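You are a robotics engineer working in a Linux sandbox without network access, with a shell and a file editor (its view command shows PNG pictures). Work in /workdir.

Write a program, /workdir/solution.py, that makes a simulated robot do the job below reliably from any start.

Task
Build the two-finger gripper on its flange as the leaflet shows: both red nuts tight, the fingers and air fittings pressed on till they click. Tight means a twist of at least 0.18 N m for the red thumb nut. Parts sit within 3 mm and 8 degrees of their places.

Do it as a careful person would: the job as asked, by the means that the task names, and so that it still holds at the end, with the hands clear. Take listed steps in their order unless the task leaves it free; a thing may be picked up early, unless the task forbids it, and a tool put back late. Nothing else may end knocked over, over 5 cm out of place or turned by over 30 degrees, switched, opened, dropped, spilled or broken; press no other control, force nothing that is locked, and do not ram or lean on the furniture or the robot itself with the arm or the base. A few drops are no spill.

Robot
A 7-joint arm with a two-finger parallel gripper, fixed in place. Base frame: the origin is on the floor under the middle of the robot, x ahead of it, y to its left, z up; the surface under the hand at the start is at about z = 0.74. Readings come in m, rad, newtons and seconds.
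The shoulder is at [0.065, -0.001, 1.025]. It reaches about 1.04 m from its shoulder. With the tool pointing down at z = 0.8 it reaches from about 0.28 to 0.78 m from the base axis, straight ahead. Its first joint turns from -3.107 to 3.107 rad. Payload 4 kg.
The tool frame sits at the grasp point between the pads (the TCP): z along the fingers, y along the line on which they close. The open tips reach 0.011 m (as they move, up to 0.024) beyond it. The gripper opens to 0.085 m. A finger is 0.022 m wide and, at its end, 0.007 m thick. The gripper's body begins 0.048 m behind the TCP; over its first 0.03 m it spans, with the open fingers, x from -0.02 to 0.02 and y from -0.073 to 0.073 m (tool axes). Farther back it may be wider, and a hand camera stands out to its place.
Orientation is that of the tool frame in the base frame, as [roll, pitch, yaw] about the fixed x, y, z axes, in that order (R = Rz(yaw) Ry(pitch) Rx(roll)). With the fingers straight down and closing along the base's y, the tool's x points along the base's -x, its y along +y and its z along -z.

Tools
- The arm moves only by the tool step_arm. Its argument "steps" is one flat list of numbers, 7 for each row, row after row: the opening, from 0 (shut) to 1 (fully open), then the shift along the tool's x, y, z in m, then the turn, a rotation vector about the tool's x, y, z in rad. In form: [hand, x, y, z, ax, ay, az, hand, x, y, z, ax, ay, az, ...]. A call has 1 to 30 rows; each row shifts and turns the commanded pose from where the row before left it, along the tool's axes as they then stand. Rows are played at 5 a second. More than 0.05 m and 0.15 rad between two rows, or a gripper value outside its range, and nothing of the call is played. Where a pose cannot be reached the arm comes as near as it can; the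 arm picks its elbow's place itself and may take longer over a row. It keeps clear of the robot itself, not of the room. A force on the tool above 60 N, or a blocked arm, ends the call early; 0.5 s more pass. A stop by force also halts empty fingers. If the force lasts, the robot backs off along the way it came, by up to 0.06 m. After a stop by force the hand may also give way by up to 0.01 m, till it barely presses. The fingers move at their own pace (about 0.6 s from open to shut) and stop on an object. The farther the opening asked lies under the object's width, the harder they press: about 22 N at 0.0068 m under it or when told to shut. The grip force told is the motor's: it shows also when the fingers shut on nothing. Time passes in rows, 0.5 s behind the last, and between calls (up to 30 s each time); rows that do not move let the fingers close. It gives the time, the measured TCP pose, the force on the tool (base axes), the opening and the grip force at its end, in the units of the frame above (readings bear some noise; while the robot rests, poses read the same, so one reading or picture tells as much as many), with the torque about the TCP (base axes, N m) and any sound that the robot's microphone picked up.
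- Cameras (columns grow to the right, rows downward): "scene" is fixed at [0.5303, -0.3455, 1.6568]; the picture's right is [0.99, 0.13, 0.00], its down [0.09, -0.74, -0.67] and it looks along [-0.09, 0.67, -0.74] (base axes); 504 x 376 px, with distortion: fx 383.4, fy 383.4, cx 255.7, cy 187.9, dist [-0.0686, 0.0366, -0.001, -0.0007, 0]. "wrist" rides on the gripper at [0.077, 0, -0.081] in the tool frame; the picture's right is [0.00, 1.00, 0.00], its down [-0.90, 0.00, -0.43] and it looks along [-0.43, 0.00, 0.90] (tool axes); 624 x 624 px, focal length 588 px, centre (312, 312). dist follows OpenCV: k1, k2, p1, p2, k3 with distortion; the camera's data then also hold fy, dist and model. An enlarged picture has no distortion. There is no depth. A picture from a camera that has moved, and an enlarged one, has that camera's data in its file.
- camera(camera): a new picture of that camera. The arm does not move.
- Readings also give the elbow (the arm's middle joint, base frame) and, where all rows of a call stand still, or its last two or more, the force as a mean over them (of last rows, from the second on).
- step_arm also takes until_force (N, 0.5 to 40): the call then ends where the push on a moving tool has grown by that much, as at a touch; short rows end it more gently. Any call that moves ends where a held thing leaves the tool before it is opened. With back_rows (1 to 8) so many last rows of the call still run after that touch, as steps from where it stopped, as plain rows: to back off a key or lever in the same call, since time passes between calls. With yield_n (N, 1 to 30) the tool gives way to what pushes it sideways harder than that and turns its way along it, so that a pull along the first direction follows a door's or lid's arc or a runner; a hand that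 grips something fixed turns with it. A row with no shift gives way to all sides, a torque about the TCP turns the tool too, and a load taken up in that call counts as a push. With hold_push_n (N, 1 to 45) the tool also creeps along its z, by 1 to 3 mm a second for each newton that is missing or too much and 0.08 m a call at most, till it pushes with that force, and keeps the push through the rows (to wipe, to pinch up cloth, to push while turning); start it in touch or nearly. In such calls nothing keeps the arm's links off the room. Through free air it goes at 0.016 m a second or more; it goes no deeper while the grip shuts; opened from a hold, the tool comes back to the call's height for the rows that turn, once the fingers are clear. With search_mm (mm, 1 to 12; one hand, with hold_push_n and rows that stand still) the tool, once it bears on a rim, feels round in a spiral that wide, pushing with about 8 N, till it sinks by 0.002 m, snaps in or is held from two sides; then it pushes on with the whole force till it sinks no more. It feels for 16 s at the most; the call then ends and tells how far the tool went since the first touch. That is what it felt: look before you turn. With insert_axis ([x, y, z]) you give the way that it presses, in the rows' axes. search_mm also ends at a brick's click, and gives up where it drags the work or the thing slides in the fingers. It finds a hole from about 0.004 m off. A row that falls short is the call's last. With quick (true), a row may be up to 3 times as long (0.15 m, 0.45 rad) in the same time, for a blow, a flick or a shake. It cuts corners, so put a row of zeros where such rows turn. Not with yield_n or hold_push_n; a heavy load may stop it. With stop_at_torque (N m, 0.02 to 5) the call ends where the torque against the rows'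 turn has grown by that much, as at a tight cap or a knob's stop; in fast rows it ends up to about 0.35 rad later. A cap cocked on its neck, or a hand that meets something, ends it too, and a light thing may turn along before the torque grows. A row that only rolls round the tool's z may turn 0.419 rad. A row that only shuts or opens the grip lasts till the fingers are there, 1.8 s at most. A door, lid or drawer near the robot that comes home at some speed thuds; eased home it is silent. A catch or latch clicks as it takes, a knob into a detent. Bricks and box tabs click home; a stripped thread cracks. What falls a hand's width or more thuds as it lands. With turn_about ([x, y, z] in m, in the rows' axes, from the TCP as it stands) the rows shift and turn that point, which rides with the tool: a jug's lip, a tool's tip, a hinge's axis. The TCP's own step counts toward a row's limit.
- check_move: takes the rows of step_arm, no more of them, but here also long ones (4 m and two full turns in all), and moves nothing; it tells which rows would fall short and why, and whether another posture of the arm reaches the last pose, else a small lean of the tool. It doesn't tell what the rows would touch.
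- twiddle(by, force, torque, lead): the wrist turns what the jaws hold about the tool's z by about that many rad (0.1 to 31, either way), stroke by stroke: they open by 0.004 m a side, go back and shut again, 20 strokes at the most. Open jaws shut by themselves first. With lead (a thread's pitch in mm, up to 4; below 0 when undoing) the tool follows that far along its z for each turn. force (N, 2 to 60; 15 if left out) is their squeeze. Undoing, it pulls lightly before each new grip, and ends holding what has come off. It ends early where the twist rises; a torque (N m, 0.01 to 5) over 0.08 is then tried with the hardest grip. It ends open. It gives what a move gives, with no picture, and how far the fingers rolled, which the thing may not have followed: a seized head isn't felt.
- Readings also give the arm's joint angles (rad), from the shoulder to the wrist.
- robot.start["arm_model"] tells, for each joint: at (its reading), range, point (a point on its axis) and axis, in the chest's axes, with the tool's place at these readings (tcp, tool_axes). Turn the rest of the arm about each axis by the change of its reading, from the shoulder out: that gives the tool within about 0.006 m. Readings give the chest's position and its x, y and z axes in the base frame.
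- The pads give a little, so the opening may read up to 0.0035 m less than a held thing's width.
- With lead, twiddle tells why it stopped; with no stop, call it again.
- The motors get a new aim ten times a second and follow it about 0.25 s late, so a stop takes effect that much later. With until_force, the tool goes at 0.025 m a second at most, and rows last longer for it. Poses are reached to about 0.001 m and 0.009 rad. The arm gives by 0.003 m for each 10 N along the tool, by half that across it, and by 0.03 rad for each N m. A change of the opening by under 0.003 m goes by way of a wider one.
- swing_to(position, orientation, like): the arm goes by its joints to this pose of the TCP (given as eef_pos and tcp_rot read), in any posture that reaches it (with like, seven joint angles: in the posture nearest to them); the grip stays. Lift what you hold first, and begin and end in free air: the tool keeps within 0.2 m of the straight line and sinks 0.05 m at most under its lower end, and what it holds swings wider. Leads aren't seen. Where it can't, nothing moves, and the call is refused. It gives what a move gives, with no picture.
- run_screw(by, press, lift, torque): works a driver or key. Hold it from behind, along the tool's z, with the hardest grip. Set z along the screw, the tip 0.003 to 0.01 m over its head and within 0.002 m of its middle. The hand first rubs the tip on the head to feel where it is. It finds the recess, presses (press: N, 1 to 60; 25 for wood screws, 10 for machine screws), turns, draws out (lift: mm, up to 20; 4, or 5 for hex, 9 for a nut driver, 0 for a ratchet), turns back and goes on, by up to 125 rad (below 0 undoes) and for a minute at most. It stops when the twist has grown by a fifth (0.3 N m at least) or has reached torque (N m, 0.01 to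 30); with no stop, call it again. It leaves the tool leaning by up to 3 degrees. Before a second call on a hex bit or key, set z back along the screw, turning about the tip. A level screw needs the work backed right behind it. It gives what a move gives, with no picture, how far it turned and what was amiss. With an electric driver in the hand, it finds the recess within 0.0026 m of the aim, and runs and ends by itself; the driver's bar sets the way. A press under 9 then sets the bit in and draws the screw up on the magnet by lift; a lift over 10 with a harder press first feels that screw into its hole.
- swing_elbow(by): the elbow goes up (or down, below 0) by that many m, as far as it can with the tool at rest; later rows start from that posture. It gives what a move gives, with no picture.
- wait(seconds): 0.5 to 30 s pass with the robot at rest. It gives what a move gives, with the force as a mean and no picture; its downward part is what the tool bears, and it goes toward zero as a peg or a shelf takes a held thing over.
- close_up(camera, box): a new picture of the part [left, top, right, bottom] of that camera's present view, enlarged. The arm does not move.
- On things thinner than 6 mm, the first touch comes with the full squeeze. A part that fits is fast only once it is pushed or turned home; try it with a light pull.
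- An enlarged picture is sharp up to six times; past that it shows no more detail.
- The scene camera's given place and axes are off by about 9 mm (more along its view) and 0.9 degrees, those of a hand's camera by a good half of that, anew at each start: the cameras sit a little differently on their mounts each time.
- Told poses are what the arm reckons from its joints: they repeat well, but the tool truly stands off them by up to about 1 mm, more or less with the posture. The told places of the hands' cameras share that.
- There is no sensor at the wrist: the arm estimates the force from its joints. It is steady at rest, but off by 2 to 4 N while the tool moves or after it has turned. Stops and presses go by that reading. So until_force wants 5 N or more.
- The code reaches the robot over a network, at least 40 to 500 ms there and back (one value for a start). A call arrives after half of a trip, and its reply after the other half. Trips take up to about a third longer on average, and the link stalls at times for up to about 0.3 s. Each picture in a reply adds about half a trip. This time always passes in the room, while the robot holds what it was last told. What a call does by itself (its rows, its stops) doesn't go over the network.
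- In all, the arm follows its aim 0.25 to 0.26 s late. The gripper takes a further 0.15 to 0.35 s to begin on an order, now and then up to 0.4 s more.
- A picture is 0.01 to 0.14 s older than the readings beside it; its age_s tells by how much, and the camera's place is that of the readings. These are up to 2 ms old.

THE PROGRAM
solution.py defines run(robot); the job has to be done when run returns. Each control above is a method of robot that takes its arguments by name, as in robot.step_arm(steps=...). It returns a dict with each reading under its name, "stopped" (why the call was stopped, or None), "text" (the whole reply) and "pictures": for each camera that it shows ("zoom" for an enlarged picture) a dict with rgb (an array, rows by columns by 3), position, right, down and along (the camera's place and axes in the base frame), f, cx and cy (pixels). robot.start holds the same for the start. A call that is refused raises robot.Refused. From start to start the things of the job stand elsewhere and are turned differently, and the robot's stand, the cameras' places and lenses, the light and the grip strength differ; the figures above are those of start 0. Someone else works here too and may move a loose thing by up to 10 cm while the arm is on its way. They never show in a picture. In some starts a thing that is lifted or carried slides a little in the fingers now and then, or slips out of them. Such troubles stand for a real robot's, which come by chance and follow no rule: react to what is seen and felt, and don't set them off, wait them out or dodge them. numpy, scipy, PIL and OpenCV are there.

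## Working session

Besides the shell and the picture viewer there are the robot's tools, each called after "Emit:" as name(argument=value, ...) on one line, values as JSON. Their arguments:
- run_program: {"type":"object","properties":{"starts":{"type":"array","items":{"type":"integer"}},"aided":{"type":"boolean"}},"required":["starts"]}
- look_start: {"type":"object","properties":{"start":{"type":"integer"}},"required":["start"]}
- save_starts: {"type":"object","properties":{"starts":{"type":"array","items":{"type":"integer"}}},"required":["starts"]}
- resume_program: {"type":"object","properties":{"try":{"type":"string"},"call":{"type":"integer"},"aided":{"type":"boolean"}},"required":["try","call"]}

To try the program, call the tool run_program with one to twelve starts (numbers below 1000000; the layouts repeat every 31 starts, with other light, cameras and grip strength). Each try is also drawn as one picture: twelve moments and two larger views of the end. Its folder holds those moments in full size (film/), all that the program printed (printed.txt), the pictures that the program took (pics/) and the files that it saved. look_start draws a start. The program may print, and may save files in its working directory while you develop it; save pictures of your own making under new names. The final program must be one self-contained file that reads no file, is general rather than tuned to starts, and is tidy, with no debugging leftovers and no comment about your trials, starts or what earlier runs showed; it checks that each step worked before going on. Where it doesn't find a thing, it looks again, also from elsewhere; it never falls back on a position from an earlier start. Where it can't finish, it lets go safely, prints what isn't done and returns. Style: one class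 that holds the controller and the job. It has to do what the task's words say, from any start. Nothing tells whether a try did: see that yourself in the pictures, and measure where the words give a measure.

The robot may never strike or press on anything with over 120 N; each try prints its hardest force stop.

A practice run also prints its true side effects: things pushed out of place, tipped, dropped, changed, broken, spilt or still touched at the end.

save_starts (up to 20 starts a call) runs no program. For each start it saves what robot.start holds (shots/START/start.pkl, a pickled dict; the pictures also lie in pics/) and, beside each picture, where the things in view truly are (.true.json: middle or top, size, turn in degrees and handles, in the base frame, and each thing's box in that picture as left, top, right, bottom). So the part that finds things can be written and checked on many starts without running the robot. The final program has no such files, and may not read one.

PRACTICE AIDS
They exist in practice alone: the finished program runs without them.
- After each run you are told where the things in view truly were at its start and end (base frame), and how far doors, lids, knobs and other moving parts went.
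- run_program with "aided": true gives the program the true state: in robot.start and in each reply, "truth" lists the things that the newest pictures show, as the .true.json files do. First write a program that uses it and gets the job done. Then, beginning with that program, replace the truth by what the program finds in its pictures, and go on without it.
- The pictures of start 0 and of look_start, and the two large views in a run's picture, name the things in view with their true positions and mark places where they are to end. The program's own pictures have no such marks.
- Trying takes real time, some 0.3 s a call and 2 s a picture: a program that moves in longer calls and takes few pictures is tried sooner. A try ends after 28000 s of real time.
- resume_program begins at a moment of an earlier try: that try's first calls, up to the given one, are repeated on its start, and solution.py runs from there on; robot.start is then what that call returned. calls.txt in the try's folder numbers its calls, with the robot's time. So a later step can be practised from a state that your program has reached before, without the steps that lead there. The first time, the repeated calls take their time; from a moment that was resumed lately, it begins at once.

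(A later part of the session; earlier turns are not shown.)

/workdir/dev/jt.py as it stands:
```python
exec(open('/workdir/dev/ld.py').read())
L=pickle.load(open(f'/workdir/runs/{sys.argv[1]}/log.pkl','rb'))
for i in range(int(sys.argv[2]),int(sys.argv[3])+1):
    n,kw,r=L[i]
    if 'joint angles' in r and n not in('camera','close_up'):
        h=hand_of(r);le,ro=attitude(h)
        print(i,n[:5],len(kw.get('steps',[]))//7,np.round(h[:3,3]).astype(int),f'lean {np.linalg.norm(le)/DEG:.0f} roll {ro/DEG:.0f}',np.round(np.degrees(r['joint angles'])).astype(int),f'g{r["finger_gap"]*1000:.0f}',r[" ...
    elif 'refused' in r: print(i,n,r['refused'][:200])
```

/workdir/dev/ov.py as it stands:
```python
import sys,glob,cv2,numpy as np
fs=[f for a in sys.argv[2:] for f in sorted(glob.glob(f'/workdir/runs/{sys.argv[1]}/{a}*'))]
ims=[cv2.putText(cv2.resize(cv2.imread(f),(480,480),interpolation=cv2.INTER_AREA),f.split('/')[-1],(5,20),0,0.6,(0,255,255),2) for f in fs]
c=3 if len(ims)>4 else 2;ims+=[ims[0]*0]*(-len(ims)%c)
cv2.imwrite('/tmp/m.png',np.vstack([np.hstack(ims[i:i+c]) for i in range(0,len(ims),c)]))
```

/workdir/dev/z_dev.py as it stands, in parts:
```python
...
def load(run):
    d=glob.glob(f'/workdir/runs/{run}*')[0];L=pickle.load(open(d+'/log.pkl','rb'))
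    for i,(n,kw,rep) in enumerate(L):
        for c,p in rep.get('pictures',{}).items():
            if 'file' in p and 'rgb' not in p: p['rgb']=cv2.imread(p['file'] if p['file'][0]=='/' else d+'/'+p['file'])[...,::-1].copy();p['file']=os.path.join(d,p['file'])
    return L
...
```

Emit:
run_program(starts=[8,9,10,11])

```text
start 8: the program ran to its end; ended at 1275 s after 675 calls; force stops 0; side effects: none; picture: runs/027_start8/film.png
truly, at the start (base frame, m): gripper housing middle [0.249, 0.627, 0.749], turned -123.0 degrees; brass pinion middle [0.459, 0.127, 0.746], turned -169.0 degrees; gripper cover middle [0.735, 0.272, 0.744], turned 37.0 degrees; toothed rack middle [0.505, 0.438, 0.755], turned 178.0 degrees; dowel pin middle [0.244, 0.345, 0.75], turned -139.0 degrees; finger tip middle [0.641, 0.401, 0.749], turned 96.0 degrees; toothed rack middle [0.456, 0.529, 0.755], turned 22.0 degrees; dowel pin middle [0.27, 0.376, 0.75], turned 125.0 degrees; finger tip middle [0.288, 0.324, 0.749], turned -68.0 degrees; jaw sensor middle [0.334, 0.511, 0.757], turned -32.0 degrees; snap-on finger middle [0.43, 0.236, 0.764], turned 176.0 degrees; red thumb nut middle [0.567, 0.224, 0.747], turned -178.0 degrees; air fitting middle [0.186, 0.375, 0.754], turned -128.0 degrees; snap-on finger middle [0.586, 0.476, 0.764], turned 61.0 degrees; red thumb nut middle [0.611, 0.063, 0.747], turned -52.0 degrees; air fitting middle [0.338, 0.273, 0.754], turned 5.0 degrees
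truly, at the end (base frame, m): gripper housing middle [0.249, 0.627, 0.749], turned -123.0 degrees; brass pinion middle [0.459, 0.127, 0.746], turned -169.0 degrees; gripper cover middle [0.735, 0.272, 0.744], turned 37.0 degrees; toothed rack middle [0.505, 0.438, 0.755], turned 178.0 degrees; dowel pin middle [0.539, 0.301, 0.75], turned -142.0 degrees; finger tip middle [0.641, 0.401, 0.749], turned 96.0 degrees; toothed rack middle [0.383, 0.592, 0.755], turned -120.0 degrees; dowel pin middle [0.27, 0.376, 0.75], turned 125.0 degrees; finger tip middle [0.457, 0.514, 0.749], turned -120.0 degrees; jaw sensor middle [0.619, 0.316, 0.757], turned 148.0 degrees; snap-on finger middle [0.692, 0.118, 0.764], turned -90.0 degrees; red thumb nut middle [0.515, 0.228, 0.747], turned 172.0 degrees; air fitting middle [0.186, 0.375, 0.754], turned -128.0 degrees; snap-on finger middle [0.586, 0.476, 0.764], turned 61.0 degrees; red thumb nut middle [0.611, 0.063, 0.747], turned -52.0 degrees; air fitting middle [0.597, 0.197, 0.754], turned 0.0 degrees
Step 1, rack: forced drop
OK rack 94
Step 1, tip: forced drop
Step 1, tip: the fingers did not close on it
OK tip 101
Step 1, dowel: forced drop
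Step 1, dowel: it slipped out of the fingers
OK dowel 113
Step 1, sensor: forced drop
OK sensor 75
Step 1, nut: forced drop
OK nut 82
Step 1, fitting: forced drop
OK fitting 100
Step 1, finger: forced drop
OK finger 66
END t 1274.9 calls 675 built 0

start 9: the program ran to its end; ended at 1371 s after 700 calls; force stops 0; side effects: gr rack0 on the floor; picture: runs/027_start9/film.png
truly, at the start (base frame, m): gripper housing middle [0.379, 0.49, 0.749], turned 53.0 degrees; brass pinion middle [0.663, 0.272, 0.746], turned -162.0 degrees; gripper cover middle [0.718, 0.097, 0.744], turned -106.0 degrees; toothed rack middle [0.267, 0.551, 0.755], turned -112.0 degrees; dowel pin middle [0.171, 0.388, 0.75], turned 53.0 degrees; finger tip middle [0.463, 0.196, 0.749], turned 83.0 degrees; toothed rack middle [0.543, 0.412, 0.755], turned -42.0 degrees; dowel pin middle [0.247, 0.498, 0.75], turned -128.0 degrees; finger tip middle [0.555, 0.045, 0.749], turned 172.0 degrees; jaw sensor middle [0.365, 0.327, 0.757], turned -72.0 degrees; snap-on finger middle [0.394, 0.251, 0.764], turned 80.0 degrees; red thumb nut middle [0.603, 0.253, 0.747], turned -175.0 degrees; air fitting middle [0.364, 0.677, 0.754], turned 130.0 degrees; snap-on finger middle [0.477, 0.111, 0.764], turned -17.0 degrees; red thumb nut middle [0.591, 0.348, 0.747], turned 90.0 degrees; air fitting middle [0.389, 0.181, 0.754], turned -111.0 degrees
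truly, at the end (base frame, m): 
Step 1, nut: forced drop
OK nut 101
Step 1, sensor: forced drop
OK sensor 78
Step 1, rack: forced drop
Step 1, rack: it is not where it was seen
Step 1, rack: the arm fell short of a pose
Step 1, rack: the fingers cannot get at it
FAILED rack 117
Step 1, tip: forced drop
OK tip 99
Step 1, finger: forced drop
OK finger 103
Step 1, fitting: forced drop
OK fitting 81
Step 1, dowel: forced drop
OK dowel 77
END t 1371.3 calls 700 built 0

start 10: the program ran to its end; ended at 1064 s after 646 calls; force stops 0; side effects: none; picture: runs/027_start10/film.png
truly, at the start (base frame, m): gripper housing middle [0.409, 0.516, 0.749], turned -159.0 degrees; brass pinion middle [0.714, 0.278, 0.746], turned 104.0 degrees; gripper cover middle [0.677, -0.04, 0.744], turned 127.0 degrees; toothed rack middle [0.569, 0.403, 0.755], turned 119.0 degrees; finger tip middle [0.491, 0.122, 0.749], turned -53.0 degrees; toothed rack middle [0.512, 0.398, 0.755], turned 119.0 degrees; dowel pin middle [0.463, 0.141, 0.75], turned -110.0 degrees; finger tip middle [0.715, 0.13, 0.749], turned -134.0 degrees; jaw sensor middle [0.639, 0.243, 0.757], turned -124.0 degrees; snap-on finger middle [0.599, 0.061, 0.764], turned 58.0 degrees; red thumb nut middle [0.596, 0.136, 0.747], turned 177.0 degrees; air fitting middle [0.379, 0.264, 0.754], turned 21.0 degrees; snap-on finger middle [0.673, 0.345, 0.764], turned 126.0 degrees; red thumb nut middle [0.424, 0.223, 0.747], turned 35.0 degrees; air fitting middle [0.39, 0.182, 0.754], turned 72.0 degrees; parts block middle [0.256, 0.376, 0.747], turned -45.0 degrees
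truly, at the end (base frame, m): gripper housing middle [0.409, 0.516, 0.749], turned -159.0 degrees; brass pinion middle [0.714, 0.278, 0.746], turned 104.0 degrees; gripper cover middle [0.677, -0.04, 0.744], turned 127.0 degrees; toothed rack middle [0.595, 0.375, 0.755], turned 30.0 degrees; finger tip middle [0.491, 0.122, 0.749], turned -53.0 degrees; toothed rack middle [0.512, 0.398, 0.755], turned 119.0 degrees; finger tip middle [0.677, 0.171, 0.749], turned -91.0 degrees; jaw sensor middle [0.66, 0.235, 0.757], turned 122.0 degrees; snap-on finger middle [0.554, 0.058, 0.764], turned 180.0 degrees; red thumb nut middle [0.596, 0.136, 0.747], turned 177.0 degrees; air fitting middle [0.379, 0.264, 0.754], turned 21.0 degrees; snap-on finger middle [0.673, 0.345, 0.764], turned 126.0 degrees; red thumb nut middle [0.695, 0.093, 0.747], turned 70.0 degrees; air fitting middle [0.263, 0.501, 0.754], turned 0.0 degrees; gripper leaflet middle [0.728, 0.498, 0.873], turned -47.0 degrees; green hose plug middle [0.867, -0.078, 0.747], turned 38.0 degrees
Step 1, fitting: forced drop
OK fitting 102
Step 1, tip: forced drop
OK tip 99
Step 1, nut: forced drop
Step 1, nut: it slipped out of the fingers
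OK nut 103
Step 1, rack: forced drop
OK rack 60
Step 1, finger: forced drop
OK finger 68
Step 1, dowel: forced drop
OK dowel 79
Step 1, sensor: forced drop
OK sensor 92
END t 1064.0 calls 646 built 0

start 11: the program ran to its end; ended at 1103 s after 629 calls; force stops 0; side effects: none; picture: runs/027_start11/film.png
truly, at the start (base frame, m): gripper housing middle [0.446, 0.574, 0.749], turned 55.0 degrees; brass pinion middle [0.786, 0.337, 0.746], turned -139.0 degrees; gripper cover middle [0.85, 0.235, 0.744], turned -24.0 degrees; toothed rack middle [0.432, 0.277, 0.755], turned -122.0 degrees; dowel pin middle [0.289, 0.368, 0.75], turned -82.0 degrees; finger tip middle [0.551, 0.218, 0.749], turned 15.0 degrees; toothed rack middle [0.496, 0.263, 0.755], turned 13.0 degrees; dowel pin middle [0.297, 0.551, 0.75], turned 20.0 degrees; finger tip middle [0.697, 0.293, 0.749], turned 0.0 degrees; jaw sensor middle [0.227, 0.469, 0.757], turned 130.0 degrees; snap-on finger middle [0.611, 0.205, 0.764], turned 142.0 degrees; red thumb nut middle [0.766, 0.149, 0.747], turned 85.0 degrees; air fitting middle [0.649, 0.468, 0.754], turned 79.0 degrees; snap-on finger middle [0.679, 0.206, 0.764], turned 18.0 degrees; red thumb nut middle [0.588, 0.067, 0.747], turned 31.0 degrees; air fitting middle [0.501, 0.448, 0.754], turned -111.0 degrees
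truly, at the end (base frame, m): gripper housing middle [0.446, 0.574, 0.749], turned 55.0 degrees; brass pinion middle [0.786, 0.337, 0.746], turned -139.0 degrees; gripper cover middle [0.85, 0.235, 0.744], turned -24.0 degrees; toothed rack middle [0.432, 0.277, 0.755], turned -122.0 degrees; dowel pin middle [0.534, 0.202, 0.75], turned -122.0 degrees; finger tip middle [0.7, 0.211, 0.749], turned 121.0 degrees; toothed rack middle [0.471, 0.285, 0.752], turned 117.0 degrees; finger tip middle [0.697, 0.293, 0.749], turned 0.0 degrees; jaw sensor middle [0.716, 0.035, 0.757], turned 33.0 degrees; snap-on finger middle [0.611, 0.205, 0.764], turned 143.0 degrees; red thumb nut middle [0.766, 0.149, 0.747], turned 85.0 degrees; air fitting middle [0.437, 0.448, 0.754], turned 150.0 degrees; snap-on finger middle [0.67, 0.126, 0.764], turned 0.0 degrees; red thumb nut middle [0.602, 0.129, 0.747], turned 134.0 degrees; air fitting middle [0.501, 0.448, 0.754], turned -111.0 degrees; parts block middle [0.327, 0.447, 0.747], turned -45.0 degrees
Step 1, finger: forced drop
OK finger 87
Step 1, sensor: forced drop
OK sensor 83
Step 1, fitting: forced drop
OK fitting 80
Step 1, tip: forced drop
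OK tip 60
Step 1, dowel: forced drop
OK dowel 75
Step 1, nut: forced drop
OK nut 80
Step 1, rack: forced drop
Step 1, rack: the fingers cannot get at it
Step 1, rack: it is not where it was seen
Step 1, rack: the fingers cannot get at it
FAILED rack 119
END t 1102.6 calls 629 built 0
```

```bash
cd /workdir; awk '/===== rack/{f=1} /===== tip/{f=0} f' runs/027_start9/dev.txt | grep -v " base" | tr -s ' ' | sed -E 's/(SURVEY [0-9] cpu [0-9]+).*(rack.*rack[^ ]* ?[^ ]*).*/\1 \2/' | cut -c1-190; echo; awk '/===== rack/{f=1} f' runs/027_start11/dev.txt | tr -s ' ' | sed -E 's/(SURVEY [0-9] cpu [0-9]+).*(rack.*rack.*)/\1 \2/' | cut -c1-190; grep -h "left the\|thud" runs/027*/dev.txt | cut -c1-170
```

```text
===== rack
#221 PLAN rack t 418.7 at [269. 550. 740.] up 1.00 cost 0.0/0.5 gap 18 pt (20, 0, 18) lean 0/0 roll 4/102 
#224 guess rack[0.93, 0.94, 0.28, 0.27]: score 0.94 n 183 d [-0.49 1.02 0. ] [0. 0. 0.4]
#225 loose rack[(0.92,1258),(0.92,1258)]: score 0.92 n 1258 d [-0.46 0.96 -0. ] [0. 0. 0.4]
#229 picked gap 8.0 force 31.6
#231 FORCED DROP rack [288. 572. 822.]
#232 t 441.8 heard thud, thud, thud stop None gap 20.0 at [288. 573. 822.] F [-6.3, 1.1, 4.2]
#233 RECOVER
#265 SURVEY 1 cpu 16 rack(543,414)0.89 rack(678,408 up0.0)0.61
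#265 PLAN rack t 493.9 at [678. 408. 748.] up 0.00 cost 29.8/36.8 gap 70 pt (0, 0, 6.5) lean 30/30 roll 14/88 PARK
#268 guess rack[0.33, 0.37, 0.15, 0.33]: score 0.37 n 205 d [-6.35 5.15 8.54] [ 61.6 -65.6 -3.3]
#268 RECOVER
#300 SURVEY 2 cpu 15 rack(543,413)0.96 rack(950,2)0.69
#300 PLAN rack t 561.5 at [950. 2. 740.] up 1.00 cost 12.2/24.6 gap 18 pt (20, 0, 18) lean 60/60 roll -45/90 PARK
#302 RECOVER
#304 t 585.3 heard None stop stopped in row 8: the arm was blocked (hand on something outside); the commanded pose is now the measured one gap 85.3 at [893. 23. 862.] F [-6.1, 1.3, 3.0]
#334 SURVEY 3 cpu 14 rack(543,414)0.92 rack(822,449 up0.0)0.65
#334 PLAN rack none [543. 414. 740.]
#337 guess rack[0.92, 0.92, 0.43, 0.56]: score 0.92 n 193 d [ 0.25 0.1 -0.01] [ 0. -0. -1.2]
#338 loose rack[(0.92,1292),(0.92,1292)]: score 0.92 n 1292 d [0.49 0.34 0. ] [ 0. -0. -0.1]
#338 RECOVER

===== rack
#508 PLAN rack t 887.6 at [496. 265. 740.] up 1.00 cost 0.1/0.4 gap 18 pt (20, 0, 18) lean 0/0 roll -15/-76 
#511 guess rack[0.93, 0.69, 0.33, 0.44]: score 0.93 n 161 d [-0.31 0.1 -0. ] [-0. 0. 0.6]
#512 loose rack[(0.89,1080)]: score 0.89 n 1080 d [-0.3 0.25 0.01] [-0. -0. 0.3]
#516 picked gap 7.9 force 31.6
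#518 FORCED DROP rack [501. 261. 822.]
#520 RECOVER
#552 SURVEY 1 cpu 15 rack(433,276)0.83 rack(755,471)0.61
#552 PLAN rack none [433. 276. 740.]
#555 guess rack[0.91, 0.91, 0.46, 0.5]: score 0.91 n 218 d [-0.01 0.13 -0. ] [-0. 0. 0.]
#556 loose rack[(0.86,1506),(0.86,1506)]: score 0.86 n 1506 d [-0.07 0.14 0. ] [0. 0. 0.3]
#556 RECOVER
#588 SURVEY 2 cpu 16 rack(434,276)0.94 rack(486,292 up0.0)0.73
#588 PLAN rack t 1014.2 at [486. 292. 744.] up 0.00 cost 6.4/6.8 gap 70 pt (0, 0, 6.5) lean 0/0 roll -4/89 PARK
#591 guess rack[0.52, 0.28, 0.52, 0.32]: score 0.52 n 199 d [-3.28 -0.58 0. ] [-0. -0. 3.4]
#591 RECOVER
#623 SURVEY 3 cpu 18 rack(434,276)0.88 rack(736,678 up0.0)0.6
#623 PLAN rack none [434. 276. 740.]
#626 guess rack[0.95, 0.95, 0.42, 0.56]: score 0.95 n 216 d [-0.24 0.43 -0. ] [-0. 0. 0.2]
#627 loose rack[(0.89,1504),(0.89,1504)]: score 0.89 n 1504 d [-0.34 0.36 0.01] [ 0. -0. 0.4]
#627 RECOVER
#232   t 441.8 heard thud, thud, thud stop None gap 20.0 at [288. 573. 822.] F [-6.3, 1.1, 4.2]
```

```bash
cd /workdir; python dev/jt.py 027_start9 229 233; python dev/jt.py 027_start9 300 306; python dev/ov.py 027_start11 o591 o556 p590 p555; cp /tmp/m.png /tmp/m2.png; python dev/ov.py 027_start9 p224 p235 p238 p241 p244 p303
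```

```text
229 step_ 4 [260 532 797] lean 0 roll 4 [ 53  54 -32  77  30  58 -22] g8  
230 step_ 4 [260 533 838] lean 0 roll 4 [ 52  51 -33  75  28  62 -21] g8  
231 step_ 15 [288 572 822] lean 54 roll 78 [ 23  86 -74  57  23  71  78] g8  
232 step_ 1 [288 573 822] lean 53 roll 78 [ 23  86 -74  57  23  71  78] g20  
233 wait 0 [288 573 822] lean 53 roll 78 [ 23  86 -74  57  23  71  78] g20  
301 step_ 3 [ 601  235 1038] lean 25 roll -0 [ 15  23 -14  85  10  48 -11] g85  
302 step_ 14 [895  27 857] lean 29 roll 2 [-2 66 -9 38  6 48  1] g87  
303 step_ 1 [895  27 857] lean 29 roll 2 [-2 66 -9 38  6 48  1] g87  
304 step_ 8 [893  23 862] lean 26 roll 2 [-1 68 -8 31  6 56  1] g85  stopped in row 8: the arm was blocked (hand on som
305 step_ 3 [893  23 862] lean 26 roll 2 [-1 68 -8 31  6 56  1] g86  
306 step_ 17 [ 560  394 1035] lean 25 roll -1 [ 31  30 -13  75  12  52 -13] g85  
```

View /tmp/m2.png

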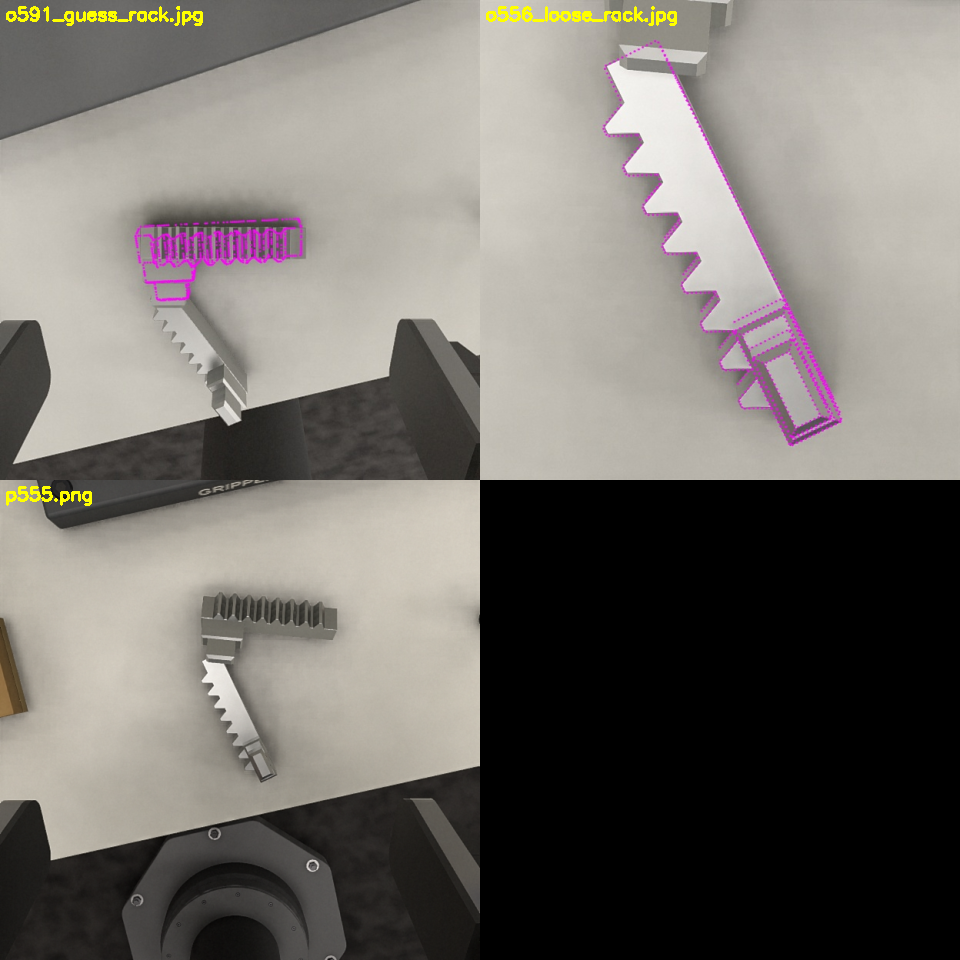

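View /tmp/m.png

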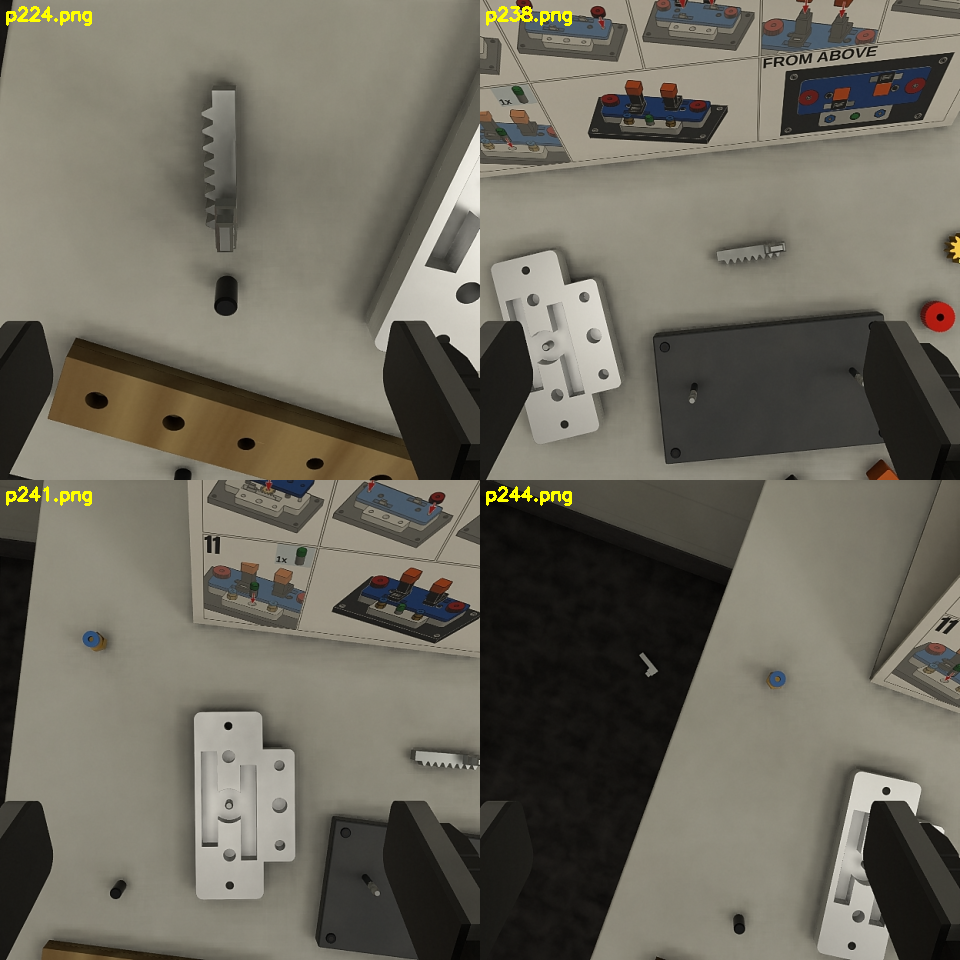

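```bash
cd /workdir; ls runs/027_start9/p2[6-9]*.png runs/027_start9/p30*.png | tr '\n' ' '; python dev/ov.py 027_start9 p001 p294 p297 p291; python - <<'E'
import json
for s in 9,4:
  for t in json.load(open(f'/workdir/shots/{s}/pics/000_scene.true.json'))['things']: 
    if not any(k in t['name'] for k in ('rack','dowel','finger','nut','fitting','pinion','sensor','cover','housing')): print(t)
E
```

```text
runs/027_start9/p262.png runs/027_start9/p265.png runs/027_start9/p268.png runs/027_start9/p273.png runs/027_start9/p276.png runs/027_start9/p279.png runs/027_start9/p282.png runs/027_start9/p285.png runs/027_start9/p288.png runs/027_start9/p291.png runs/027_start9/p294.png runs/027_start9/p297.png runs/027_start9/p300.png runs/027_start9/p307.png 
```

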